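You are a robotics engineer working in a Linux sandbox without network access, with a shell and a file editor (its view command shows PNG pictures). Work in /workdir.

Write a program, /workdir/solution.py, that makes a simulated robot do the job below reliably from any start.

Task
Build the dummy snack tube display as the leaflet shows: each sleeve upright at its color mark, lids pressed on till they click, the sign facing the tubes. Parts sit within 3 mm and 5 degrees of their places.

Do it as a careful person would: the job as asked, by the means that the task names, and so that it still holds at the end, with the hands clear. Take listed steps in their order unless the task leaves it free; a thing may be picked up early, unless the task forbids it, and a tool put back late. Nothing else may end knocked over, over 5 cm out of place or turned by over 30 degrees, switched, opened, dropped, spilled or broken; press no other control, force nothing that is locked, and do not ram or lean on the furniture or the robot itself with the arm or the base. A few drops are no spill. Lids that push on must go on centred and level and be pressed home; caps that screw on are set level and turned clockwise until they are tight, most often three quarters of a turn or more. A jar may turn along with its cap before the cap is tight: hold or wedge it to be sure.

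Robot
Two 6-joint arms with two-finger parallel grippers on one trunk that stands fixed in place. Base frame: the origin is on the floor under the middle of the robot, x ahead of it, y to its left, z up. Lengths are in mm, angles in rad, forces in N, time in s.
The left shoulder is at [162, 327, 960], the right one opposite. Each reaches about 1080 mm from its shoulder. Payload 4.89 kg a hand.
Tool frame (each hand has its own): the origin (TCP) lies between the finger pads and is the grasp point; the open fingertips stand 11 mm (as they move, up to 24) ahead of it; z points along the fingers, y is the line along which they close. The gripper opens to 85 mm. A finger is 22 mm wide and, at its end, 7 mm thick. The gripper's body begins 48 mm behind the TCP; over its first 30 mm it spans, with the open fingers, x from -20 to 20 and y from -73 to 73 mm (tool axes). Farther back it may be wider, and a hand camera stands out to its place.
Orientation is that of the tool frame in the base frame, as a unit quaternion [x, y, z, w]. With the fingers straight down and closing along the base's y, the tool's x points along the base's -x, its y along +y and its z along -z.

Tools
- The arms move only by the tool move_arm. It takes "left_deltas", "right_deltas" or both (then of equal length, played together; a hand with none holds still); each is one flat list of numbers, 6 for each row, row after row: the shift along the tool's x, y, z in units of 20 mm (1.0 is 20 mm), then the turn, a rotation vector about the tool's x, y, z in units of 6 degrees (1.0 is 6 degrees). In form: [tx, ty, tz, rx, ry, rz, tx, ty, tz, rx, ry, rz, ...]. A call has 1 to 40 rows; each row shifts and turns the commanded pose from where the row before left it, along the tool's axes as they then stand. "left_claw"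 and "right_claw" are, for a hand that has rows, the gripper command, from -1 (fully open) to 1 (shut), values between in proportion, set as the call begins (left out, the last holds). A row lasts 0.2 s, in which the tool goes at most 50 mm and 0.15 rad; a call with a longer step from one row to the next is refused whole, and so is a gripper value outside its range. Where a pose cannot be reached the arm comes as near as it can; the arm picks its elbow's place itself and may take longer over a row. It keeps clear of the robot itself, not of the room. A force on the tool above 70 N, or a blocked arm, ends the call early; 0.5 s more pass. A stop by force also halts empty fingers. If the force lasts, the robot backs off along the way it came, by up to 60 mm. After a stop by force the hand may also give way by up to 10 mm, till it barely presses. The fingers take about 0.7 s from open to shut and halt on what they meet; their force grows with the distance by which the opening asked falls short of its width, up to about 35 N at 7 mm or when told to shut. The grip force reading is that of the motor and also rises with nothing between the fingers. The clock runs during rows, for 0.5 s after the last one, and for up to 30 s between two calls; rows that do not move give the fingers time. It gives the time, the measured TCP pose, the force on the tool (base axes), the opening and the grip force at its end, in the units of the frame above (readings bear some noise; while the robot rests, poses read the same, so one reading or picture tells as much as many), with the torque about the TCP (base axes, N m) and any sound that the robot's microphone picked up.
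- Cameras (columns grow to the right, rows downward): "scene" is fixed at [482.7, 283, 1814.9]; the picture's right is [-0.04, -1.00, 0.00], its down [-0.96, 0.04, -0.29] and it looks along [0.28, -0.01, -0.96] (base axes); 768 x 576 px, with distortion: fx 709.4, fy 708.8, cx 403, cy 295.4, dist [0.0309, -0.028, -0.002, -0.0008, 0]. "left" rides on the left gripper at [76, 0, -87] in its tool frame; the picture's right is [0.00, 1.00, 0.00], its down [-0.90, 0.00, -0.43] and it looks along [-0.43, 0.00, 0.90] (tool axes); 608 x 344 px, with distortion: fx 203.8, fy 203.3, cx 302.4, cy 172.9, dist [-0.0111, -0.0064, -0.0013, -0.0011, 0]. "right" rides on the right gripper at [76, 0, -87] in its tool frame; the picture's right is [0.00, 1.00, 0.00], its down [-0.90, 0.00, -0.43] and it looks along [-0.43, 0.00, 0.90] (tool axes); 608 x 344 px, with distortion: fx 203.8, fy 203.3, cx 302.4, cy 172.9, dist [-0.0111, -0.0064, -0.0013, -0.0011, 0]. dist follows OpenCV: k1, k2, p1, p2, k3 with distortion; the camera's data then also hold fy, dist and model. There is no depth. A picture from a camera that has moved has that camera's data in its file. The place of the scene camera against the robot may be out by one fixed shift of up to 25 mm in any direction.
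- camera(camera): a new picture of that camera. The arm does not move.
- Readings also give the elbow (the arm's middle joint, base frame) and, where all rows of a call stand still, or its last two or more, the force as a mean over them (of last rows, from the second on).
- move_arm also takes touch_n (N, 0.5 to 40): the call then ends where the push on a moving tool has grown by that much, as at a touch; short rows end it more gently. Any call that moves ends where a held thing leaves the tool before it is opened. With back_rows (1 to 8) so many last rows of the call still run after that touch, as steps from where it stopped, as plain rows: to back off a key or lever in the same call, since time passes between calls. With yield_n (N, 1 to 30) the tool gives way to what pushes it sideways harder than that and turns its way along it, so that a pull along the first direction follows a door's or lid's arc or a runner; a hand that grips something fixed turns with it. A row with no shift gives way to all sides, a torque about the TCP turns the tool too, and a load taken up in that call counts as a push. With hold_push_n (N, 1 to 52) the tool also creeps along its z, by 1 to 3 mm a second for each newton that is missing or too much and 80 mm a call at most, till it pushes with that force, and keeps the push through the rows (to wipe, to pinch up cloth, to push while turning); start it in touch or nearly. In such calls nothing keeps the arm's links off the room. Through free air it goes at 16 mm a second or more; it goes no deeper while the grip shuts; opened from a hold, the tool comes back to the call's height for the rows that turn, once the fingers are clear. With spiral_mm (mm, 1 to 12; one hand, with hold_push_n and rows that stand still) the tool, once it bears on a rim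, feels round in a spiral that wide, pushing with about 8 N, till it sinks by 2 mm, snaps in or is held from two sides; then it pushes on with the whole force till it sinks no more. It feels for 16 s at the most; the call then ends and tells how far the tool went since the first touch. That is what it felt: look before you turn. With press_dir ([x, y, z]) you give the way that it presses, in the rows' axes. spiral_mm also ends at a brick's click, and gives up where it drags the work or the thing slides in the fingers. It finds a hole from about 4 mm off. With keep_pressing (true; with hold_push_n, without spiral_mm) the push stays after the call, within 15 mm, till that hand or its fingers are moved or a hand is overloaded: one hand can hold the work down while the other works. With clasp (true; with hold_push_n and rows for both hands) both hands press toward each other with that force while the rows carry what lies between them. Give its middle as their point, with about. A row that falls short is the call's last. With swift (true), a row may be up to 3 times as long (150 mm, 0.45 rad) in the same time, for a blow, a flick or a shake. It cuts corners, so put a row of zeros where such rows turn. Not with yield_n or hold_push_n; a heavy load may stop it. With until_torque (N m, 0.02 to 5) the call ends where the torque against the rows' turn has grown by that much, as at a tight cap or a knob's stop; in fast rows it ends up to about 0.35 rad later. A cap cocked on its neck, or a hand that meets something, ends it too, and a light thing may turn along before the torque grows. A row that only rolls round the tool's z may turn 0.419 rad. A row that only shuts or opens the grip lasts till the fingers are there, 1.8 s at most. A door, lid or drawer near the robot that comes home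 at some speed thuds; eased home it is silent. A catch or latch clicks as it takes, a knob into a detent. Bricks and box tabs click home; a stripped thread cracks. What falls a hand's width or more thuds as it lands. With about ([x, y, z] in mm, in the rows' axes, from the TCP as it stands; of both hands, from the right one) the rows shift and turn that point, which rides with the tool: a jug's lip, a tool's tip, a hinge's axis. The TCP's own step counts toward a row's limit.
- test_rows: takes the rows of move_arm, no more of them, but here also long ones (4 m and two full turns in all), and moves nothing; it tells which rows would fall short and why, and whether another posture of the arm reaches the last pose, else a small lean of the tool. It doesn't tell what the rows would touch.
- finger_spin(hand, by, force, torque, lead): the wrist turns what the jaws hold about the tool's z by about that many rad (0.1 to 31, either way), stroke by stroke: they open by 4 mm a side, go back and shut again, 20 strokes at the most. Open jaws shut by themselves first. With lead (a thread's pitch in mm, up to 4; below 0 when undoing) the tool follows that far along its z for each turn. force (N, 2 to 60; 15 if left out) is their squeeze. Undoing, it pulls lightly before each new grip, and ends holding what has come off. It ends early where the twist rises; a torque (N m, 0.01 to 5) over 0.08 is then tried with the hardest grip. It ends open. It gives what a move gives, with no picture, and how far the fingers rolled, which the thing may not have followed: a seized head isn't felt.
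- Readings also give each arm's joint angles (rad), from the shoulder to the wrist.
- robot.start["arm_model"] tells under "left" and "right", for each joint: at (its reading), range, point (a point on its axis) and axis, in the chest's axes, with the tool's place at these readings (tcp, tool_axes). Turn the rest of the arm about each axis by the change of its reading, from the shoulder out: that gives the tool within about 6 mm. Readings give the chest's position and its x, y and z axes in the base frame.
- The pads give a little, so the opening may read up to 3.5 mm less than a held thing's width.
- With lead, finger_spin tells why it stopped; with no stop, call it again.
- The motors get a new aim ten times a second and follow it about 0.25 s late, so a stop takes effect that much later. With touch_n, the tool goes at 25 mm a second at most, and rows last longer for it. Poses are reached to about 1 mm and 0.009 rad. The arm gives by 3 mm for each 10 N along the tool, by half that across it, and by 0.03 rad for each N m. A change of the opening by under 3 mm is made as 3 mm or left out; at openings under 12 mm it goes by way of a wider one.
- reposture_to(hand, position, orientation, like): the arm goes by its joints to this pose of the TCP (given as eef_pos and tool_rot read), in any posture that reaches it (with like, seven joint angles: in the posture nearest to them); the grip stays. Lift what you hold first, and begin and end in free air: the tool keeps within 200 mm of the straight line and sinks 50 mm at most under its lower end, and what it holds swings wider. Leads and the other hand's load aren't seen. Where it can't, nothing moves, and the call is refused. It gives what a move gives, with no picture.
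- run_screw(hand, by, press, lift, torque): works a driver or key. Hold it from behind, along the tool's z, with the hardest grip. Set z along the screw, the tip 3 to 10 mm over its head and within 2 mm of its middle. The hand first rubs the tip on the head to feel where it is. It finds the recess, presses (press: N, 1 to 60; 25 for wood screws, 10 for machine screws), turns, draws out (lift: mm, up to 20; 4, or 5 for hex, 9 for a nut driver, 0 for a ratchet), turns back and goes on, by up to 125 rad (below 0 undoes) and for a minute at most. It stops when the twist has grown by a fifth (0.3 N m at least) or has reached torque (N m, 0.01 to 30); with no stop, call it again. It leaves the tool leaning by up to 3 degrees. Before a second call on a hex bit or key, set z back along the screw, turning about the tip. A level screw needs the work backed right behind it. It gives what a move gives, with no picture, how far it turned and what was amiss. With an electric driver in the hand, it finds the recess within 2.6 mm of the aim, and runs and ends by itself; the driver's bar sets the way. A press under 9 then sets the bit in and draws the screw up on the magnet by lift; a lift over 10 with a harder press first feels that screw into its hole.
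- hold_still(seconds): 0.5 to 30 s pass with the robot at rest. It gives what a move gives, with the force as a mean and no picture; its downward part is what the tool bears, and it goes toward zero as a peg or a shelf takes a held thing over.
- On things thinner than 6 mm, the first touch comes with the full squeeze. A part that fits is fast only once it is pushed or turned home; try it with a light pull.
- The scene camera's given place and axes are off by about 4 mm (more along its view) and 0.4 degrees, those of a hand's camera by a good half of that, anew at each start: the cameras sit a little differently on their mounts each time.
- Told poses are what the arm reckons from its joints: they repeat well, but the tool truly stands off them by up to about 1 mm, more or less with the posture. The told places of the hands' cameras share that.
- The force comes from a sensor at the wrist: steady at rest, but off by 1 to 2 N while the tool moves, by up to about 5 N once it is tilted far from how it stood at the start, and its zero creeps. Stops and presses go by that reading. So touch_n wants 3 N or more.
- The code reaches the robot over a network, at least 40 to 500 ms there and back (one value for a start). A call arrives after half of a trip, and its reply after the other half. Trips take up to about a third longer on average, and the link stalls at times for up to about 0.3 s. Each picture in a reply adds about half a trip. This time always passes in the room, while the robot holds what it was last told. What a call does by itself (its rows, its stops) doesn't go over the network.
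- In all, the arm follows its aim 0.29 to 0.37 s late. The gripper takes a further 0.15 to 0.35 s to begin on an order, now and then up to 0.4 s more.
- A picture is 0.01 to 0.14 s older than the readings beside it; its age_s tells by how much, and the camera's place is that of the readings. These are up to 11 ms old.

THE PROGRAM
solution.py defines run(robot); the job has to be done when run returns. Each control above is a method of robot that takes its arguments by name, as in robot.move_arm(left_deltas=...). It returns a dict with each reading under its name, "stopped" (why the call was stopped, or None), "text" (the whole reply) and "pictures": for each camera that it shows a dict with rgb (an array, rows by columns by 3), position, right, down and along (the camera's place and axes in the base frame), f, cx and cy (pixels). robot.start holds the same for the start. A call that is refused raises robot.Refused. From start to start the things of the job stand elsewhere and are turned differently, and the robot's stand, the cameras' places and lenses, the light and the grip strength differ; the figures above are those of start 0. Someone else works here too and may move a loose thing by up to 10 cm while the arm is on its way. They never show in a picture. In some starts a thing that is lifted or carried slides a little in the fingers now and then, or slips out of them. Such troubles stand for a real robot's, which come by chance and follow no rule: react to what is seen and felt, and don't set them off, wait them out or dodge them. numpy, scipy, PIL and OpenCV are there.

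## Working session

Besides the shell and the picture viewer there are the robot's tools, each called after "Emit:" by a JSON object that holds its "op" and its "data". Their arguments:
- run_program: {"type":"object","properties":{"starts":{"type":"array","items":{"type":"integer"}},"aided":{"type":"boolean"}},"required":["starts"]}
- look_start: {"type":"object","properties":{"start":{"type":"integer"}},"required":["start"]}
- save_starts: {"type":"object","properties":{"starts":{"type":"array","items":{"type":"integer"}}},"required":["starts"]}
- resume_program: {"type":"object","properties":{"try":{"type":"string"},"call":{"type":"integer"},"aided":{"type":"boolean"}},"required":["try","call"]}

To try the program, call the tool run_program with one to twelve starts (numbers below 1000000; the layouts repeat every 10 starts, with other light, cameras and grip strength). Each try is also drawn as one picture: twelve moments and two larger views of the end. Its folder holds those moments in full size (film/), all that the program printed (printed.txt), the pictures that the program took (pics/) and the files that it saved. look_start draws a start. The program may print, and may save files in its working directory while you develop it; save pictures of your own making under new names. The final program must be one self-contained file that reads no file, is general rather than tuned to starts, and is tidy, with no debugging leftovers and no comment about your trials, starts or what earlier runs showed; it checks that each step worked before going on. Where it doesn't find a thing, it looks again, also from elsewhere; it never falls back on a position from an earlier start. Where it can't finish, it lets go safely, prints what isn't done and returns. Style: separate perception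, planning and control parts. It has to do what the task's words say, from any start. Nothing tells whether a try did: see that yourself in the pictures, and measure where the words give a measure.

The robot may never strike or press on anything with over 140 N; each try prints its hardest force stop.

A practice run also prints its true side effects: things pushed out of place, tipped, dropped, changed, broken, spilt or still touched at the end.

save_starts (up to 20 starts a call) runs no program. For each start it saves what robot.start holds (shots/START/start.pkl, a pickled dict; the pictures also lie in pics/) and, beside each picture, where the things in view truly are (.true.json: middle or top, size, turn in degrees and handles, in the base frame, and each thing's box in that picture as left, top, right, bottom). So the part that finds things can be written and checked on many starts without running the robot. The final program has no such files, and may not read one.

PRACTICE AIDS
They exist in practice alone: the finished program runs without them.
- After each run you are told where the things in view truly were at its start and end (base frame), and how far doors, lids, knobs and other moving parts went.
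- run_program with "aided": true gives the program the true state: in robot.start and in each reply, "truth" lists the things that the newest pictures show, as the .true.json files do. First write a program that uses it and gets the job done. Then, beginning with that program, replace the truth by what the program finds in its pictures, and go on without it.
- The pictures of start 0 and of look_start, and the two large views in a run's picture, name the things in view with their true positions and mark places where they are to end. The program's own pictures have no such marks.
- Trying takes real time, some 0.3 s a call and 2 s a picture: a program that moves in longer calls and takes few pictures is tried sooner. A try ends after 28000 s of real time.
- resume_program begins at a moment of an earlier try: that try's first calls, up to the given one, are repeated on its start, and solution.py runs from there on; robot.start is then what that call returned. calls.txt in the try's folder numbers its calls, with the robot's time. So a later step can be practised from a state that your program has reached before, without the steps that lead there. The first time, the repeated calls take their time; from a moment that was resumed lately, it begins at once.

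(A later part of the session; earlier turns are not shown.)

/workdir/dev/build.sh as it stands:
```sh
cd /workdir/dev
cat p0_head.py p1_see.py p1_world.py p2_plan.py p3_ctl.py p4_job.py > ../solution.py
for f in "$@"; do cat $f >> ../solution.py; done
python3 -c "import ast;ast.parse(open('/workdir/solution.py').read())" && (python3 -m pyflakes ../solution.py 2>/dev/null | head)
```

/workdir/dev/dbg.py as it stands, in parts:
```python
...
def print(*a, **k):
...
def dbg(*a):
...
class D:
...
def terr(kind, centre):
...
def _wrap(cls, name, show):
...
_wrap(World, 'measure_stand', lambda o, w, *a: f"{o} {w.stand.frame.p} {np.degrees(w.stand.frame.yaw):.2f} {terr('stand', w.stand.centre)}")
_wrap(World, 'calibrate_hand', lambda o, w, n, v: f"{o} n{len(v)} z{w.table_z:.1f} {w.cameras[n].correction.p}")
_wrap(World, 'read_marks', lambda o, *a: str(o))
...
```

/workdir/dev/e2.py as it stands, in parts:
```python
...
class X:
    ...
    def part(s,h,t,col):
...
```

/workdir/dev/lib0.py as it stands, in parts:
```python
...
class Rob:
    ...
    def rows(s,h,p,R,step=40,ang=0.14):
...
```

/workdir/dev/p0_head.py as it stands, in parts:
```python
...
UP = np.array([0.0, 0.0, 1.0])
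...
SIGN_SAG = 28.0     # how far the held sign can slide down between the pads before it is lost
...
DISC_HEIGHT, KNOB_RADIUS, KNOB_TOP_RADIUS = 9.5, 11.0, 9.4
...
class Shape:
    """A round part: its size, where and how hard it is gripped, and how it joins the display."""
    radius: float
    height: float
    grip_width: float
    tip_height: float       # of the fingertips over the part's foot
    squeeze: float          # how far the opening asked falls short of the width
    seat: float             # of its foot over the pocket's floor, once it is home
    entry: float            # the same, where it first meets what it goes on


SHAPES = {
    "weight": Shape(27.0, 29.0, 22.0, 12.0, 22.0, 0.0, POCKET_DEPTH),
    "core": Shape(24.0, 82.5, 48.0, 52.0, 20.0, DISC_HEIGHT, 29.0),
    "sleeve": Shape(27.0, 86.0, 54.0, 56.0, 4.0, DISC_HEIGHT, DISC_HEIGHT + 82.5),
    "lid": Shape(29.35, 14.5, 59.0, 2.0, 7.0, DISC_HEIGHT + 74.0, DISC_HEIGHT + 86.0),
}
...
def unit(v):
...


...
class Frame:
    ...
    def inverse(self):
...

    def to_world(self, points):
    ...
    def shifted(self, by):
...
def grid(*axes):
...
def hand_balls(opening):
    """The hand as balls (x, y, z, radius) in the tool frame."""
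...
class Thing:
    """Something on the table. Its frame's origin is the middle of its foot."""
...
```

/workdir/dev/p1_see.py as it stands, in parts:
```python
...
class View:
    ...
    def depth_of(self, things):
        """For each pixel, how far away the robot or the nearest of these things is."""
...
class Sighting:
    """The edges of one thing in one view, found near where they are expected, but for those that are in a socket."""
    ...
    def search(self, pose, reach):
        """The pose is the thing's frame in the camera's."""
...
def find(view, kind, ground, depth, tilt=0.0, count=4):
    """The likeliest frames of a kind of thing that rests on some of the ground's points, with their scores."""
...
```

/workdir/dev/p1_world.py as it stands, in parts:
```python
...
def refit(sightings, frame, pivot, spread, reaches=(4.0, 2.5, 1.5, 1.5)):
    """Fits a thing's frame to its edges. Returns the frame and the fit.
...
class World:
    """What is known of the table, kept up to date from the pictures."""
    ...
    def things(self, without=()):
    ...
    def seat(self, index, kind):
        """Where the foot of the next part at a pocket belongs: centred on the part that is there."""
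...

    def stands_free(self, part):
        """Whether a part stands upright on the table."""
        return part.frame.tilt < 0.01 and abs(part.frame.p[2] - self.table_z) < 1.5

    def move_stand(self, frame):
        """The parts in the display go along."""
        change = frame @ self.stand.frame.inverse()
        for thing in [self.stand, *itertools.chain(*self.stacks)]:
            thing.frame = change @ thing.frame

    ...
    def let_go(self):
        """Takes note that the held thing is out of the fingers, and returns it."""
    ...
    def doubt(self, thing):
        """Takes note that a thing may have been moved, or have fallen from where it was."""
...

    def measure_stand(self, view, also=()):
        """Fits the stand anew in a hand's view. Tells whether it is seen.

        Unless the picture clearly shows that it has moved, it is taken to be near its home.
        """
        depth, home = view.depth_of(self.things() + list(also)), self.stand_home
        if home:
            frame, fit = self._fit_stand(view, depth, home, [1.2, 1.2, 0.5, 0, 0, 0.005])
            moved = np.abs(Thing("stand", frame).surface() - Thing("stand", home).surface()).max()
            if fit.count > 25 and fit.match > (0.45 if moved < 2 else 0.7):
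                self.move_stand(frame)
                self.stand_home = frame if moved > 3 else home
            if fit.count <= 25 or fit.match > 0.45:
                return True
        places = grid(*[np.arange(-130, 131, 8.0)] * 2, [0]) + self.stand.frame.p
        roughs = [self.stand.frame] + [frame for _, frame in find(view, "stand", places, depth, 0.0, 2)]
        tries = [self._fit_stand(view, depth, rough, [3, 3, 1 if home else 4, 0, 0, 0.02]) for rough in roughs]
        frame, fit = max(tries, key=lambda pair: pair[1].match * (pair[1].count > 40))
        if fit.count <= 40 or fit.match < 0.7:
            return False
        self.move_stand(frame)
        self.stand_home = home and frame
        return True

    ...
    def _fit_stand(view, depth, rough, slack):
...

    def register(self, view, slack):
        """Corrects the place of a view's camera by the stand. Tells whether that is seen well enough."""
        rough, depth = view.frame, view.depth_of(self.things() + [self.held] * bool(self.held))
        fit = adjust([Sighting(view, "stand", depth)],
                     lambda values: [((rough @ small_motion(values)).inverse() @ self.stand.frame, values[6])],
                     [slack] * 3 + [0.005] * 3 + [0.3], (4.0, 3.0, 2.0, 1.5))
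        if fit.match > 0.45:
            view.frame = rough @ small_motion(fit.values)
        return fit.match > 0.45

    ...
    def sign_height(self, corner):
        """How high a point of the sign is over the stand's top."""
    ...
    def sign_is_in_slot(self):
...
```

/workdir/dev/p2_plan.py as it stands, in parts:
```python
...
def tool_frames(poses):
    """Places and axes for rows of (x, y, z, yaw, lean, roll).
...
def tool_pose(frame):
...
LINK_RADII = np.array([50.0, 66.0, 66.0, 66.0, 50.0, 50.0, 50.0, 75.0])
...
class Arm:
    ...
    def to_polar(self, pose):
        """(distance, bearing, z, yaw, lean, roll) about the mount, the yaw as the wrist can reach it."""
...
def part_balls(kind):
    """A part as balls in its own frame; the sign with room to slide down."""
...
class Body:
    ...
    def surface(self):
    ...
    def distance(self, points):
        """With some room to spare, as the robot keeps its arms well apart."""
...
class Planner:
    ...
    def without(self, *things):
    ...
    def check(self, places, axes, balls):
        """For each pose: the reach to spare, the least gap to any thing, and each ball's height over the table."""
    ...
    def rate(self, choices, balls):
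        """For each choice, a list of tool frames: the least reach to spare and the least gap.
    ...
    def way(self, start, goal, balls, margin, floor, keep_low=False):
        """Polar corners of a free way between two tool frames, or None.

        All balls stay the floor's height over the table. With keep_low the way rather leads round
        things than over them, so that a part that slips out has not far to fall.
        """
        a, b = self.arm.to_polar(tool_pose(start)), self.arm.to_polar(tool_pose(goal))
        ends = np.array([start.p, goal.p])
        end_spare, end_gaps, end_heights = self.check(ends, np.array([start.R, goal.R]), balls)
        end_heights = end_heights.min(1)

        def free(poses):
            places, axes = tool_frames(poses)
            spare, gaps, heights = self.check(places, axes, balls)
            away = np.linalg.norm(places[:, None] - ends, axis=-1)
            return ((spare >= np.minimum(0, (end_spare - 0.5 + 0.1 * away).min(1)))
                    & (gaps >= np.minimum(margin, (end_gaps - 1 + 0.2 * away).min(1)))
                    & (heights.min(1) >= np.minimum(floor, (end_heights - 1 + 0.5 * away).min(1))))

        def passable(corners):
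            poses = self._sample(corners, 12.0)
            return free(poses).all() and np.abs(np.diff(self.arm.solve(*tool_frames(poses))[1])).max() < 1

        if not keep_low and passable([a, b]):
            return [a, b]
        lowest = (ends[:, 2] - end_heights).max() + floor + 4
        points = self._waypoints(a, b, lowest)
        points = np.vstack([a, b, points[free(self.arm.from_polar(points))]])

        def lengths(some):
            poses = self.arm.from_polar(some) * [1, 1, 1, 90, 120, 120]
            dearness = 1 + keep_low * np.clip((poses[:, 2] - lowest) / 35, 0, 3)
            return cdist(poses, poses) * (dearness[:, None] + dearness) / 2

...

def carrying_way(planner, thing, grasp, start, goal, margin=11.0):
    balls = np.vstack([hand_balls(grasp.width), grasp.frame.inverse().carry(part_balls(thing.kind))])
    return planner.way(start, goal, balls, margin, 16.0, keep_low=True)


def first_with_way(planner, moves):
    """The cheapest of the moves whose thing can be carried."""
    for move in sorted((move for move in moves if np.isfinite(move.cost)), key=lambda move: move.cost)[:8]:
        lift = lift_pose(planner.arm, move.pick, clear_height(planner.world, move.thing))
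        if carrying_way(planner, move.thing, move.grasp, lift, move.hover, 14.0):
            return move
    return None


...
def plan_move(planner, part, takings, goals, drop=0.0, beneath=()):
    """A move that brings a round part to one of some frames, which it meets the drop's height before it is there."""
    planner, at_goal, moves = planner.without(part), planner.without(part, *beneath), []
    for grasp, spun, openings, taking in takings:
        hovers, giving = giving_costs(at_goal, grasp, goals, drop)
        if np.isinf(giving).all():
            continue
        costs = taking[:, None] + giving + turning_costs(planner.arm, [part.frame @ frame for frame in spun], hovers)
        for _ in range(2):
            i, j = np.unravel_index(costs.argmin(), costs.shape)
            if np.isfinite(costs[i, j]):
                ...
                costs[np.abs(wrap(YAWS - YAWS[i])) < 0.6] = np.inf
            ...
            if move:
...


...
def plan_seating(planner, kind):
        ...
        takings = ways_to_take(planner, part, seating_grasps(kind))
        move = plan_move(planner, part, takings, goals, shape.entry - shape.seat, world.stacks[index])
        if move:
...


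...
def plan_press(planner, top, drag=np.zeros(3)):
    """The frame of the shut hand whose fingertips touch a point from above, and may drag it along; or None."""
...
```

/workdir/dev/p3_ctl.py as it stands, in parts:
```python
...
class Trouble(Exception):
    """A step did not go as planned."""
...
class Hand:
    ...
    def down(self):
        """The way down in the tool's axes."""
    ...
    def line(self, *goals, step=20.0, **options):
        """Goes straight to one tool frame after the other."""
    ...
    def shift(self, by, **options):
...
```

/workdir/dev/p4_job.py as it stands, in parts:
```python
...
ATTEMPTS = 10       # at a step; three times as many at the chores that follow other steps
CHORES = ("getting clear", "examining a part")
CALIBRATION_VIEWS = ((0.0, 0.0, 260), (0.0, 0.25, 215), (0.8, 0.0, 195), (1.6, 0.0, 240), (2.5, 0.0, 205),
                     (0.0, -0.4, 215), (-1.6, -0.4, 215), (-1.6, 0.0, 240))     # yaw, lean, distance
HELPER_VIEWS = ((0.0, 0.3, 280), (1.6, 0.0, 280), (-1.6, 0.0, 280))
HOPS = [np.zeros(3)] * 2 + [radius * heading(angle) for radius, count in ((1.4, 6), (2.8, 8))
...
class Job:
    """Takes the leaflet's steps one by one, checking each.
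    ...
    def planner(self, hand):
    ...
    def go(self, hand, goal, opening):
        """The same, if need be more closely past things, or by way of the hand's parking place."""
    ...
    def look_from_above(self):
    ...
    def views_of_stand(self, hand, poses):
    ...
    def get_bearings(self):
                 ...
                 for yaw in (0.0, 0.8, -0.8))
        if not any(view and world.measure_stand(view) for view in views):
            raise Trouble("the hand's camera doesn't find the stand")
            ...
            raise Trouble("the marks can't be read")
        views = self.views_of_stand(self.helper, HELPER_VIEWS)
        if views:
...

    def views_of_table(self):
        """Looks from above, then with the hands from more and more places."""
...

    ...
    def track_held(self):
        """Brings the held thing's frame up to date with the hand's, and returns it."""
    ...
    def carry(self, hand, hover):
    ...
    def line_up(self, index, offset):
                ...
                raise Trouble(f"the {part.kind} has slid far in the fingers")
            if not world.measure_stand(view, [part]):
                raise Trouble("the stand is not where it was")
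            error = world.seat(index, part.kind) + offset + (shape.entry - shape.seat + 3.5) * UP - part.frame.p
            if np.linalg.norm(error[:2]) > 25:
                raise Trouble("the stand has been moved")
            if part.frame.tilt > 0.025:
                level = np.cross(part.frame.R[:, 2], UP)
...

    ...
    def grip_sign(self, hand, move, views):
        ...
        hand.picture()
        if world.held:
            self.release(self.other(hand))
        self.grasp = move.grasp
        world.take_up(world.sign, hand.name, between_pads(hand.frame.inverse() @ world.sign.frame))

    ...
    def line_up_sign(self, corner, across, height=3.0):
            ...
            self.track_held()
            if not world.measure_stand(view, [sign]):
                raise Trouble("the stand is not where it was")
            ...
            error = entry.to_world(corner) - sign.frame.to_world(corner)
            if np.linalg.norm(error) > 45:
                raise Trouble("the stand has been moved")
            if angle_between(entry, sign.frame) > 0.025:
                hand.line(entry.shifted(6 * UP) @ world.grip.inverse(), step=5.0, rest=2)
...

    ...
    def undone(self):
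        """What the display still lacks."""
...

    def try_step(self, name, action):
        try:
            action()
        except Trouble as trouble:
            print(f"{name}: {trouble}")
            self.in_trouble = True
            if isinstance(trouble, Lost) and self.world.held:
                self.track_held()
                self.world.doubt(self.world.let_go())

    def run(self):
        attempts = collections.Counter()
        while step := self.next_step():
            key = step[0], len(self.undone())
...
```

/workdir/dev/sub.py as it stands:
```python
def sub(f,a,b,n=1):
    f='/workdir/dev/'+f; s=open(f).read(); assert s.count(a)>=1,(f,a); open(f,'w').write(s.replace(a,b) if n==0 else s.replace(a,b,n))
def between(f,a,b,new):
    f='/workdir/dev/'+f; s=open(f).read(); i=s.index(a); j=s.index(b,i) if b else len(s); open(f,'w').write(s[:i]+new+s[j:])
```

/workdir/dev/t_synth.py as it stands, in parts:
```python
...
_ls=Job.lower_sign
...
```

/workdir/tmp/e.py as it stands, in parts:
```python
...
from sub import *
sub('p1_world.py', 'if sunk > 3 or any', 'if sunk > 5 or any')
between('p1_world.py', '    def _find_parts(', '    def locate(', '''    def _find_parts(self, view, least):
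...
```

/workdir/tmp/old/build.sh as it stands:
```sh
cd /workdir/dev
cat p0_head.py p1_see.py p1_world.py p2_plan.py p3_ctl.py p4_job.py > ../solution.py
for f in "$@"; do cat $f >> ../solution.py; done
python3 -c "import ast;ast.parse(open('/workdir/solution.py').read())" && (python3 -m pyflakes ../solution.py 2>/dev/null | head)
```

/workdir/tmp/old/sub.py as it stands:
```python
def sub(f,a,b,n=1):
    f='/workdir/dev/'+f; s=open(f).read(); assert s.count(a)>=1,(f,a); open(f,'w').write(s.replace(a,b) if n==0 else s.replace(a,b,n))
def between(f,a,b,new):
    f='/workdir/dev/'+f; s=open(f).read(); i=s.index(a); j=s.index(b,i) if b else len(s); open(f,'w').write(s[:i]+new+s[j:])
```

```bash
cd /workdir/runs; python3 - <<'E'
import glob,re,collections
n=0;rows=[]
for f in sorted(glob.glob('0[3-5]*/trace.txt')):
    kind=None;full=False
    for l in open(f):
        if l.startswith('== '): kind=l.split()[2]; full=True
        m=re.search(r'measure_held \w+ SLID \[(.*?)\] ([\d.]+)',l)
        if m:
            v=[float(x) for x in m.group(1).split()]
            if abs(v[2])>8: rows.append((f[:14],kind,v,m.group(2)))
    n+=full
print(n)
for r in rows: print(r)
E
sed -n 118,132p /workdir/dev/p1_see.py
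```

```text
59
('032_start46/tr', 'sleeve', [-43.3, 0.1, -17.9], '32.9')
('036_start51/tr', 'core', [-3.4, -0.0, 8.7], '8.6')
('041_start66/tr', 'lid', [4.4, 0.2, -12.0], '0.0')
('041_start66/tr', 'lid', [-4.6, 0.2, 11.3], '2.1')
('041_start67/tr', 'core', [-2.8, 0.3, 21.9], '1.2')
('041_start67/tr', 'core', [-35.2, 0.1, 14.6], '24.4')
('045_start93/tr', None, [11.8, -0.2, -13.0], '5.8')
('045_start93/tr', None, [-12.3, 1.0, 10.4], '6.1')
('045_start93/tr', None, [12.9, -0.0, -14.5], '7.4')
('045_start93/tr', None, [-13.5, 1.2, 15.0], '7.6')
('045_start93/tr', None, [8.3, -0.0, -10.7], '5.9')
('045_start93/tr', None, [-9.9, 0.9, 12.1], '6.5')
('052_start220/t', None, [-18.3, -0.0, 12.8], '4.3')
('052_start222/t', None, [-2.6, 0.0, 9.8], '0.0')
('052_start234/t', None, [2.6, -0.0, 10.0], '0.0')
('054_start242/t', 'core', [-7.5, 0.2, 21.5], '4.7')
('054_start242/t', 'core', [-1.8, -0.4, 20.7], '0.2')
('054_start242/t', 'core', [0.7, -0.1, -10.1], '0.8')
('054_start247/t', 'sleeve', [37.6, 0.1, 9.7], '18.5')
                self._cover(self.robot_depth, centre + 1.08 * radius * ring, np.linalg.norm(ray) - radius - 80)

    def depth_of(self, things):
        """For each pixel, how far away the robot or the nearest of these things is."""
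        depth = self.robot_depth.copy()
        for thing in things:
            if thing.kind != "stand":
                self._cover(depth, thing.surface(), np.linalg.norm(thing.centre - self.frame.p))
        return cv2.erode(depth, np.ones((5, 5), np.uint8))

    def unhidden(self, local, depth):
        pixels = self.lens(local)
        return (self.inside(pixels) & (local[..., 2] > 20)
                & (np.linalg.norm(local, axis=-1) < self.at(depth, pixels)))
```

```bash
cd /workdir/dev; python3 - <<'E'
from sub import *
# ---- the stand
between('p1_world.py','    def measure_stand(self, view, also=()):','    def register(self, view, slack):','''    def _fit_stand(self, views, rough, slack, also):
        sightings = [Sighting(view, "stand", view.depth_of(self.things() + also)) for view in views]
        return refit(sightings, rough, rough, slack + [0.3], (6.0, 3.0, 2.0, 1.5, 1.5))

    def _from_home(self, frame):
        """How far the stand's corners are from their home, if it has this frame."""
        return np.abs(Thing("stand", frame).surface() - Thing("stand", self.stand_home).surface()).max()

    def measure_stand(self, view, part):
        """Fits the stand anew in the close view of a hand that brings a part. Tells whether it is near its home."""
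        frame, fit = self._fit_stand([view], self.stand_home, [1.2, 1.2, 0.5, 0, 0, 0.005], [part])
        if fit.count > 25 and fit.match > (0.45 if self._from_home(frame) < 2 else 0.7):
            self.move_stand(frame)
        return fit.count <= 25 or fit.match > 0.45

    def locate_stand(self, views):
        """Finds the stand near where it was, in views of the whole of it. Tells whether it is seen."""
        before, home, held, tries = self.stand.frame, self.stand_home, [self.held] * bool(self.held), []
        places = grid(*[np.arange(-130, 131, 8.0)] * 2, [0]) + before.p
        found = [pair for view in views for pair in find(view, "stand", places, view.depth_of(self.things()), 0.0, 2)]
        for rough in [before] + [frame for _, frame in found]:
            self.move_stand(rough)
            frame, fit = self._fit_stand(views, rough, [3, 3, 0.5 if home else 4, 0, 0, 0.02], held)
            tries.append((fit.match * (fit.count > 40), frame))
        match, frame = max(tries, key=lambda pair: pair[0])
        self.move_stand(frame if match > 0.7 else before)
        if home and self._from_home(self.stand.frame) > 1.5:
            self.stand_home = self.stand.frame
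        return match > 0.7

''')
sub('p4_job.py','world.measure_stand(view) for view in views','world.locate_stand([view]) for view in views')
sub('p4_job.py','''            if not world.measure_stand(view, [part]):
                raise Trouble("the stand is not where it was")
            error = world.seat(index, part.kind) + offset + (shape.entry - shape.seat + 3.5) * UP - part.frame.p
            if np.linalg.norm(error[:2]) > 25:
                raise Trouble("the stand has been moved")
''','''            if not world.measure_stand(view, part):
                raise Trouble("the stand is not where it was")
            error = world.seat(index, part.kind) + offset + (shape.entry - shape.seat + 3.5) * UP - part.frame.p
''')
sub('p4_job.py','world.measure_stand(view, [part])','world.measure_stand(view, part)')
sub('p4_job.py','world.measure_stand(view, [sign])','world.measure_stand(view, sign)')
sub('p4_job.py','''            if np.linalg.norm(error) > 45:
                raise Trouble("the stand has been moved")
''','')
sub('p4_job.py','''    def views_of_table(self):''','''    def find_stand(self):
        """Makes sure of the stand's place, with the helper's camera if the working hand is full."""
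        hand = self.helper if self.world.holder == self.hand.name else self.hand
        self.world.stand.sure = True
        if not self.world.locate_stand(self.views_of_stand(hand, FEW_VIEWS) or [self.look_from_above()]):
            raise Trouble("the stand is not clearly seen")

    def views_of_table(self):''')
sub('p4_job.py','HELPER_VIEWS = ','FEW_VIEWS = ')
sub('p4_job.py','HELPER_VIEWS)','FEW_VIEWS)')
sub('p4_job.py','''        if world.held:
            return "setting up the sign", self.add_sign
''','''        if not world.stand.sure:
            return "checking the stand", self.find_stand
        if world.held:
            return "setting up the sign", self.add_sign
''')
sub('p4_job.py','CHORES = ("getting clear", "examining a part")','CHORES = ("getting clear", "checking the stand", "examining a part")')
sub('p4_job.py','''    def try_step(self, name, action):
        try:
            action()
        except Trouble as trouble:
            print(f"{name}: {trouble}")
            self.in_trouble = True
            if isinstance(trouble, Lost) and self.world.held:
                self.track_held()
                self.world.doubt(self.world.let_go())
''','''    def try_step(self, name, action):
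        """Trouble close to the stand may have pushed that, or may come of its having been moved."""
        try:
            action()
        except Trouble as trouble:
            print(f"{name}: {trouble}")
            world, self.in_trouble = self.world, True
            if world.marks and name not in CHORES and world.stand.distance(self.hand.frame.p * [1, 1, 0] + world.table_z * UP) < 60:
                world.stand.sure = False
            if isinstance(trouble, Lost) and world.held:
                self.track_held()
                world.doubt(world.let_go())
''')
E
grep -n "stand_home\|move_stand" p*.py; grep -n "measure_stand\|_fit_stand" *.py | grep -v "^p[0-9]"
```

```text
p1_world.py:84:        self.stand_home = None          # the stand's frame as measured from many sides
p1_world.py:154:    def move_stand(self, frame):
p1_world.py:363:        return np.abs(Thing("stand", frame).surface() - Thing("stand", self.stand_home).surface()).max()
p1_world.py:367:        frame, fit = self._fit_stand([view], self.stand_home, [1.2, 1.2, 0.5, 0, 0, 0.005], [part])
p1_world.py:369:            self.move_stand(frame)
p1_world.py:374:        before, home, held, tries = self.stand.frame, self.stand_home, [self.held] * bool(self.held), []
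p1_world.py:378:            self.move_stand(rough)
p1_world.py:382:        self.move_stand(frame if match > 0.7 else before)
p1_world.py:384:            self.stand_home = self.stand.frame
p1_world.py:399:        stand, first = self.stand.frame, self.stand_home is None
p1_world.py:416:        self.move_stand(placed(fit.values))
p1_world.py:417:        self.stand_home, self.table_z = self.stand.frame, self.stand.frame.p[2]
dbg.py:60:_wrap(World, 'measure_stand', lambda o, w, *a: f"{o} {w.stand.frame.p} {np.degrees(w.stand.frame.yaw):.2f} {terr('stand', w.stand.centre)}")
t3.py:7:    w,v=wview(e); part=[p for p in w.loose if not p.sure][0]; w.measure_stand(v,[part])
t_synth.py:74:World.measure_stand=World.measure=World.measure_placed=World.register=lambda *a,**k:True
x_sign.py:13:            world.measure_stand(self.look(hand)); slot = world.slot(); y = side * slot.R[:, 1]
```

```bash
cd /workdir/dev; python3 - <<'E'
from sub import *
sub('p1_world.py','''        self.move_stand(frame if match > 0.7 else before)
        if home and self._from_home(self.stand.frame) > 1.5:
            self.stand_home = self.stand.frame
        return match > 0.7
''','''        if match <= 0.7 or home and self._from_home(frame) < 1.5 * (1 + views[0].calibration.slack):
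            frame = home or before
        self.move_stand(frame)
        self.stand_home = home and frame
        return match > 0.7
''')
sub('p1_world.py','''        """Finds the stand near where it was, in views of the whole of it. Tells whether it is seen."""
''','''        """Finds the stand near where it was, in views of the whole of it. Tells whether it is seen.

        It keeps its home unless it is clearly elsewhere.
        """
''')
sub('p1_world.py','''        """The parts in the display go along."""
        change = frame @ self.stand.frame.inverse()
        for thing in [self.stand, *itertools.chain(*self.stacks)]:
''','''        """The parts in the display go along."""
        change, signs = frame @ self.stand.frame.inverse(), [self.sign] * bool(self.sign and self.sign_is_in_slot())
        for thing in [self.stand, *itertools.chain(*self.stacks), *signs]:
''')
sub('p1_world.py','''    def stands_free(self, part):''','''    def is_near_stand(self, place):
        return self.stand.distance(np.r_[place[:2], self.table_z]) < 60

    def stands_free(self, part):''')
sub('p4_job.py','world.stand.distance(self.hand.frame.p * [1, 1, 0] + world.table_z * UP) < 60:','world.is_near_stand(self.hand.frame.p):')
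sub('dbg.py',"_wrap(World, 'calibrate_hand'","_wrap(World, 'locate_stand', lambda o, w, v: f\"{o} n{len(v)} {w.stand.frame.p} {np.degrees(w.stand.frame.yaw):.2f} {terr('stand', w.stand.centre)}\")\n_wrap(World, 'calibrate_hand'")
sub('t_synth.py','World.measure_stand=World.measure=','World.measure_stand=World.locate_stand=World.measure=')

# ---- room to sag
sub('p0_head.py','''    entry: float            # the same, where it first meets what it goes on
''','''    entry: float            # the same, where it first meets what it goes on
    sag: float = 0.0        # how far it can slide down between the pads and still be held
''')
sub('p0_head.py','52.0, 20.0, DISC_HEIGHT, 29.0),','52.0, 20.0, DISC_HEIGHT, 29.0, 20.0),')
sub('p0_head.py','DISC_HEIGHT, DISC_HEIGHT + 82.5),','DISC_HEIGHT, DISC_HEIGHT + 82.5, 20.0),')
between('p2_plan.py','''        """Polar corners of a free way between two tool frames, or None.''','''        def passable(corners):''','''        """Polar corners of a free way between two tool frames, or None.

        The floor is the height over the table that the balls keep, or that each of them keeps. With keep_low
        the way rather leads round things than over them, so that a part that slips out has not far to fall.
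        """
        a, b = self.arm.to_polar(tool_pose(start)), self.arm.to_polar(tool_pose(goal))
        ends = np.array([start.p, goal.p])
        floors = np.r_[np.broadcast_to(floor, len(balls)), np.full(len(LINK_RADII), np.max(floor))]
        end_spare, end_gaps, end_heights = self.check(ends, np.array([start.R, goal.R]), balls)
        end_heights = (end_heights - floors).min(1)

        def free(poses):
            places, axes = tool_frames(poses)
            spare, gaps, heights = self.check(places, axes, balls)
            away = np.linalg.norm(places[:, None] - ends, axis=-1)
            return ((spare >= np.minimum(0, (end_spare - 0.5 + 0.1 * away).min(1)))
                    & (gaps >= np.minimum(margin, (end_gaps - 1 + 0.2 * away).min(1)))
                    & ((heights - floors).min(1) >= np.minimum(0, (end_heights - 1 + 0.5 * away).min(1))))

''')
sub('p2_plan.py','lowest = (ends[:, 2] - end_heights).max() + floor + 4','lowest = (ends[:, 2] - end_heights).max() + 4')
between('p2_plan.py','def carrying_way(','def first_with_way(','''def carrying_way(planner, thing, grasp, start, goal, margin=11.0):
    """A way for a held thing. An upright round part would clear all other things also if it had slid down."""
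    part = part_balls(thing.kind)
    sag = SHAPES[thing.kind].sag if thing.kind in SHAPES and thing.upright else 0.0
    sagged = part[part[:, 2] < min(sag, 6)] - (0, 0, sag, 0)
    balls = np.vstack([hand_balls(grasp.width), grasp.frame.inverse().carry(np.r_[part, sagged])])
    floors = np.r_[np.full(len(balls) - len(sagged), 16.0), np.full(len(sagged), 16.0 - sag)]
    return planner.way(start, goal, balls, margin, floors, keep_low=True)


''')
sub('p2_plan.py','move = plan_move(planner, part, takings, goals, shape.entry - shape.seat, world.stacks[index])','move = plan_move(planner, part, takings, goals, shape.entry - shape.seat + shape.sag, world.stacks[index])')
sub('p2_plan.py','''"""A move that brings a round part to one of some frames, which it meets the drop's height before it is there."""''','''"""A move that brings a round part to one of some frames, which it may meet the drop's height before."""''')
E
grep -n "def giving_costs" -A6 p2_plan.py; cat t_synth.py | head -120
```

```text
463:def giving_costs(planner, grasp, goals, drop):
464-    """The tool's frames over some goals of a part, and what it costs to let go of the part at each."""
465-    tools = [goal @ grasp.frame for goal in goals]
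466-    choices = [[tool, tool.shifted((drop + HOVER) * UP), backed(tool, 25), backed(tool, 60)] for tool in tools]
467-    return [choice[1] for choice in choices], planner.costs(choices, hand_balls(grasp.width + 12), 2.0)
468-
469-
"""python3 t_synth.py A B : runs the real Job with ideal kinematics + stub perception on synthetic layouts"""
import os; os.environ['OMP_NUM_THREADS']='1'; os.environ['OPENBLAS_NUM_THREADS']='1'
from lib import *
import time,types,builtins,traceback
for _f in ('p3_ctl','p4_job'): exec(compile(open(f'/workdir/dev/{_f}.py').read(),_f,'exec'),globals())
def _base(n):
    for k in range(1,6):
        w=step_state(f'041_start6{n}',k)['world']
        if w.is_complete(): break
    assert w.is_complete() and not any(w.stacks),n
    return w
BASE=[_base(n) for n in range(10)]
def layout(seed):
    r=np.random.default_rng(seed); b=BASE[seed%10]; z=740.
    hull=cv2.convexHull(np.array([t.frame.p[:2] for t in b.loose+[b.sign,b.stand]],np.float32))
    mounts=np.array([a.mount[:2] for a in ARMS.values()])
    leaf=b.leaflet and Thing("leaflet",b.leaflet.frame)
    while True:
        stand=Thing('stand',standing(*(b.stand.frame.p[:2]+r.uniform(-45,45,2)),z,r.uniform(-np.pi,np.pi)))
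        rest=Thing('rest',standing(*(b.rest.frame.p[:2]+r.uniform(-55,55,2)),z,b.sign.frame.yaw+r.uniform(-.6,.6)))
        sign=Thing('sign',rest.frame.shifted(5*UP))
        if leaf is None or min(leaf.distance(t.surface()).min() for t in (stand,sign))>40: break
    fixed=[t for t in (stand,rest,sign,leaf) if t]; parts=[]; cols=list(r.permutation(3))
    for p0 in b.loose:
        for k in range(3000):
            p=p0.frame.p[:2]+r.normal(0,70+k/10,2)
            if cv2.pointPolygonTest(hull,(float(p[0]),float(p[1])),True)<-25 or np.linalg.norm(mounts-p,axis=1).min()>1045: continue
            c=np.r_[p,z+10]
            if min(t.distance(c) for t in fixed)<68 or any(np.linalg.norm(q.frame.p[:2]-p)<88 for q in parts): continue
            break
        else: return layout(seed+1000000 if seed>=1000 else seed+500)
        v=np.zeros(3)
        if p0.kind=='sleeve': v[cols.pop()]=100
        parts.append(Thing(p0.kind,standing(*p,z),1.0,True,v))
    if seed>=1000:
        every=fixed+parts; P=np.array([t.frame.p for t in [stand,sign]+parts]); y0=leaf.frame.yaw if leaf else -np.pi/2
        for k in range(100000):
            G=standing(r.uniform(450,950),r.uniform(-650,650),z,r.uniform(-1,1)+(-np.pi/2-y0))@Frame(-stand.frame.p)
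            Q=G.to_world(P)[:,:2]; d=np.linalg.norm(Q[:,None]-mounts,axis=-1)
            front=(G.R@heading(y0+np.pi/2))[:2]
            if d.max(0).min()<1035 and 620<d[0].min()<850 and d.min()>430 and (Q@front).min()>450 and (mounts@front).max()<(Q@front).min()-200: break
        for t in every: t.frame=G@t.frame
    return dict(stand=stand,rest=rest,sign=sign,leaflet=leaf,loose=parts,marks=[COLORS[i] for i in r.permutation(3)])
class Fake:
    class Refused(Exception): pass
    def __init__(s,seed):
        st=pickle.load(open(f'/workdir/shots/{seed%10}/start.pkl','rb')); s.start=st; s.short=0; s.rows=0
        s.pose={n:tcp(st,n) for n in ARMS}; s.w={n:85. for n in ARMS}
    def read(s):
        r=dict(stopped=None,text='')
        for n in ARMS: r.update({n+'_eef_pos':s.pose[n].p,n+'_tool_rot':Rotation.from_matrix(s.pose[n].R).as_quat(),n+'_width':s.w[n],n+'_gripper_force':5.})
        return r
    def move_arm(s,**o):
        for n in ARMS:
            if n+'_claw' in o: s.w[n]=(1-o[n+'_claw'])*42.5
            for row in np.reshape(o.get(n+'_deltas',[]),(-1,6)):
                if np.linalg.norm(row[:3])*20>50 or np.linalg.norm(row[3:])*math.radians(6)>0.15: raise s.Refused('long row')
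                s.pose[n]=s.pose[n]@Frame(row[:3]*20,turn(row[3:]*math.radians(6))); s.rows+=1
                sp=ARMS[n].solve(s.pose[n].p[None],s.pose[n].R[None])[0][0]
                if sp<s.short: s.short=sp; s.where=[f.name for f in traceback.extract_stack() if hasattr(Job,f.name)][-2:]
        return s.read()
    def camera(s,camera):
        f=s.pose[camera]@HAND_CAMERA if camera!='scene' else ORIGIN
        return dict(pictures={camera:dict(position=f.p,right=f.R[:,0],down=f.R[:,1],along=f.R[:,2])})
S=types.SimpleNamespace()
def dummy(frame=None): return types.SimpleNamespace(calibration=Calibration(1.),frame=frame)
Job.look=lambda j,h:dummy(camera_frame(h.picture()))
def _above(j): S.notes.append('sceneview') if j.world.held else 0; return dummy()
Job.look_from_above=_above
def _survey(w,v,least=0):
    if w.stand is None:
        L=S.L; w.stand,w.rest,w.sign,w.leaflet,w.loose=L['stand'],L['rest'],L['sign'],L['leaflet'],list(L['loose'])
World.survey=_survey
World.measure_stand=World.locate_stand=World.measure=World.measure_placed=World.register=lambda *a,**k:True
def _cal(w,n,v): S.notes.append(f'{n[0]}{len(v)}'); return True
World.calibrate_hand=_cal
def _al(w,*a): w.trodden=[t.frame.p for t in w.things()]
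World.align_scene=_al
def _marks(w,v): w.marks=S.L['marks']; return True
World.read_marks=_marks
World.review=lambda w,v:list(w.loose)
def _mh(w,v,tool): w.held.frame=tool@w.grip; return True
World.measure_held=World.measure_held_sign=_mh
def _ms(w,v):
    if w.sign_is_in_slot() and w.held is None: w.sign.frame=w.slot(); S.lastviews=v
    w.sign.sure=True; return True
World.measure_sign=_ms
World.sign_is_gone=lambda *a:False
def _loc(w,p,v): p.sure=True; p.frame=resting(p.kind,np.r_[p.centre[:2],740.],p.frame.yaw,0 if p.frame.tilt<1.1 else np.pi/2); return True
World.locate=_loc
World.check_ends=lambda *a:True
Hand.holds=lambda *a:True
def _feel(j,h,tool,step=3.): j.go(h,tool.shifted(30*UP),0.); h.line(tool); return 0.
Job.feel=_feel
_ls=Job.lower_sign
def _lower(j,c,by,step):
    out=_ls(j,c,by-SIGN_SAG*(step==1.5),step)
    if step==1.0:
        a,b=j.hand.arm.body(j.hand.frame.shifted(-10*UP),3.),j.helper.body; g=(Body(a[a[:,3]>20]).distance(b[b[:,3]>20][:,:3])-1.4*b[b[:,3]>20][:,3]).min()
        if g<15: S.notes.append(f'armgap{g:.0f}')
    return out
Job.lower_sign=_lower
def _pd(h,f): h.rig.snaps+=1
Hand.press_down=_pd
_drag0=Job.drag
def _drag(j,h,tool,shift):
    part=min(j.world.loose,key=lambda p:np.linalg.norm(p.centre-tool.p)); _drag0(j,h,tool,shift); part.frame=part.frame.shifted(0.7*shift); S.notes.append('drag')
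Job.drag=_drag
_take0=Job.take
def _take(j,h,m):
    if h is j.helper or j.step.startswith('setting'): S.notes.append(f'reloc-{m.thing.kind}-{h.name[0]}')
    return _take0(j,h,m)
Job.take=_take
_gs=Job.grip_sign
def _grip(j,h,m,v):
    if h is j.helper: S.notes.append('handover')
    return _gs(j,h,m,v)
Job.grip_sign=_grip
_ts=Job.try_step
def _try(j,n,a): j.step=n; return _ts(j,n,a)
```

```bash
cd /workdir/dev; sed -n '120,200p' t_synth.py; nproc; (time timeout 560 python3 t_synth.py 0 40) 2>&1 | cut -c1-170 | tail -50
```

```text
def _try(j,n,a): j.step=n; return _ts(j,n,a)
Job.try_step=_try
def print(*a): S.out.append(' '.join(map(str,a)))
def one(seed):
    t=time.time(); S.L=layout(seed); S.notes=[]; S.out=[]; R=Fake(seed); st=S.L['stand'].frame; sg=S.L['sign'].frame
    S.job=Job(R)
    try: S.job.run()
    except Exception: S.out.append(traceback.format_exc()[-600:])
    c=collections.Counter(S.out); ok=S.out[-1]=='The display is built.'
    return f"{seed} {'ok' if ok else 'FAIL'} st{st.p[0]:.0f},{st.p[1]:.0f}@{np.degrees(st.yaw):.0f} sg{sg.p[0]:.0f},{sg.p[1]:.0f}@{np.degrees(sg.yaw):.0f} {' '.join(dict.fromkeys(S.notes))} {'short%.0f%s'%(R.short,R.where) if R.short<-3 else ''} {time.time()-t:.0f}s "+'; '.join(f'{k[:70]} x{n}' for k,n in c.items() if k!='The display is built.')
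if __name__=='__main__':
    from multiprocessing import Pool
    seeds=range(int(sys.argv[1]),int(sys.argv[2])) if len(sys.argv)==3 else map(int,sys.argv[2:])
    with Pool(2) as p:
        for r in p.imap_unordered(one,seeds): builtins.print(r,flush=True)
2
1 ok st767,364@-128 sg924,-150@-178 l8 r3 sceneview  8s 
0 ok st821,272@-165 sg775,-72@-135 l8 r3  9s 
2 ok st798,288@113 sg727,-114@-134 l8 r3  8s 
3 ok st814,422@108 sg805,-166@-150 l8 r3 short-19['insert_sign', 'line_up_sign'] 10s 
5 ok st851,355@6 sg799,-166@-172 l8 r3  13s 
6 FAIL st815,301@-47 sg762,-74@166 l8 r3 short-80['add_sign', 'insert_sign'] 11s setting up the sign: a move was refused: long row x10; checking the stand: a move was ref
7 ok st860,-416@99 sg480,-708@162 r8 l3 sceneview  11s 
8 ok st735,-374@-65 sg478,-652@116 r8 l3  11s 
9 ok st801,354@174 sg799,-120@-155 l8 r3 reloc-lid-r  13s 
10 ok st850,267@118 sg790,-105@172 l8 r3  11s 
11 ok st733,323@37 sg823,-168@-144 l8 r3 handover short-13['insert_sign', 'line_up_sign'] 18s 
12 ok st797,346@-112 sg737,-142@-169 l8 r3  8s 
13 ok st884,477@112 sg770,-168@-115 l8 r3  9s 
14 ok st877,294@73 sg954,-99@-147 l8 r3 reloc-lid-r handover sceneview short-64['insert_sign', 'line_up_sign'] 18s 
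15 ok st841,356@-56 sg772,-109@171 l8 r3 short-64['add_sign', 'insert_sign'] 14s setting up the sign: a move was refused: long row x1; checking the stand: a move was refu
16 ok st818,309@-146 sg759,-114@124 l8 r3  9s 
17 ok st842,-442@85 sg457,-713@144 r8 l3  10s 
18 ok st742,-399@-79 sg400,-641@128 r8 l3  12s 
4 FAIL st841,332@174 sg900,-63@-121 l8 r3 handover short-89['add_sign', 'insert_sign'] 323s setting up the sign: the sign is not where it was x1; finding the sign: there 
20 ok st789,289@-136 sg831,-117@168 l8 r3  9s 
21 ok st792,333@76 sg829,-115@-140 l8 r3  11s 
22 ok st808,279@-148 sg789,-130@-117 l8 r3 handover short-13['insert_sign', 'line_up_sign'] 19s 
19 FAIL st838,362@-81 sg719,-121@-154 l8 r3 short-3['add_sign', 'steady_sign'] 199s setting up the sign: the sign is not where it was x1; finding the sign: there is no fr
23 ok st869,458@-134 sg753,-104@-122 l8 r3  10s 
25 ok st793,282@-102 sg808,-171@174 l8 r3 sceneview  11s 
24 ok st832,298@27 sg915,-107@-145 l8 r3 handover short-14['insert_sign', 'line_up_sign'] 18s 
26 ok st811,291@-156 sg799,-93@160 l8 r3  10s 
27 ok st866,-469@-136 sg491,-638@157 r8 l3  9s 
28 ok st782,-384@96 sg395,-742@112 r8 l3  9s 
30 ok st785,286@-147 sg839,-75@-138 l8 r3  9s 
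31 ok st803,284@62 sg871,-110@155 l8 r3  14s 
32 ok st789,313@-44 sg752,-105@-118 l8 r3  11s 
33 ok st846,451@147 sg769,-111@-156 l8 r3  9s 

real	9m20.013s
user	0m0.490s
sys	0m0.075s
```

```bash
cd /workdir/dev; python3 - <<'E'
from sub import *
sub('t_synth.py','out=_ls(j,c,by-SIGN_SAG*(step==1.5),step)','j.track_held(); out=_ls(j,c,min(by,j.world.sign_height(c),j.world.sign_height(-c)) if step==1.5 else by,step)')
E
(time timeout 560 python3 t_synth.py 0 60) 2>&1 | cut -c1-170 | grep -v -E "^[0-9]+ ok st[^ ]* sg[^ ]* [lr]8 [lr]3 (sceneview )? [0-9]+s $"
```

```text
4 ok st841,332@174 sg900,-63@-121 l8 r3 handover  15s 
9 ok st801,354@174 sg799,-120@-155 l8 r3 reloc-lid-r  12s 
11 ok st733,323@37 sg823,-168@-144 l8 r3 handover  18s 
14 ok st877,294@73 sg954,-99@-147 l8 r3 reloc-lid-r handover sceneview  20s 
22 ok st808,279@-148 sg789,-130@-117 l8 r3 handover  21s 
24 ok st832,298@27 sg915,-107@-145 l8 r3 handover  21s 
34 ok st803,340@-93 sg931,-116@-130 l8 r3 handover  20s 
42 ok st845,301@129 sg794,-170@-117 l8 r3 handover  16s 
44 ok st814,284@-34 sg966,-152@-126 l8 r3 handover  16s 
53 ok st807,465@-61 sg843,-164@-134 l8 r3 handover  24s 
54 ok st823,308@-151 sg923,-160@-153 l8 r3 handover  25s 

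real	6m47.342s
user	13m20.625s
sys	0m0.982s
```

```bash
cd /workdir/dev; cat > x_push.py <<'E'

_ts1 = Job.try_step
def _push(job, far):
    w, h = job.world, job.hand; r = D.rng; S = w.stand.frame
    for _ in range(40):
        side, x = r.choice([-1, 1]), r.choice([-1, 1]) * r.uniform(40, 120)
        p = S.to_world([x, side * 80, 9]); shift = -side * S.R[:, 1] * (far + 10)
        tool = plan_press(job.planner(h).without(w.stand, *itertools.chain(*w.stacks)), p, shift)
        if tool and job.planner(h).rate([[tool, tool.shifted(40 * UP)]], hand_balls(0.))[1][0] > 3: break
    else: return dbg('no push')
    job.go(h, tool.shifted(150 * UP), 0.); h.line(tool, step=10., rest=1); h.shift(shift, step=3., rest=2); h.shift(-unit(shift) * 12, step=4.); h.shift(190 * UP, step=20., rest=2)
    print('PUSHED', shift)
def _ts(job, name, action):
    if not hasattr(D, 'rng'):
        D.rng = np.random.default_rng(int(job.rig.robot.start['pictures']['scene']['f'] * 1000)); D.when = {int(D.rng.integers(7, 16)): D.rng.choice([5, 8, 15, 30]), 1: D.rng.choice([5, 8, 20])}
    n = len(job.undone())
    if n in D.when and name.startswith(('adding', 'setting up the')):
        _push(job, D.when.pop(n))
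    return _ts1(job, name, action)
Job.try_step = _ts
E
sh build.sh dbg.py x_push.py; python3 lint.py | tail -5
```

```text
long way 39
3039 lines; over 120: 26 max 368
```

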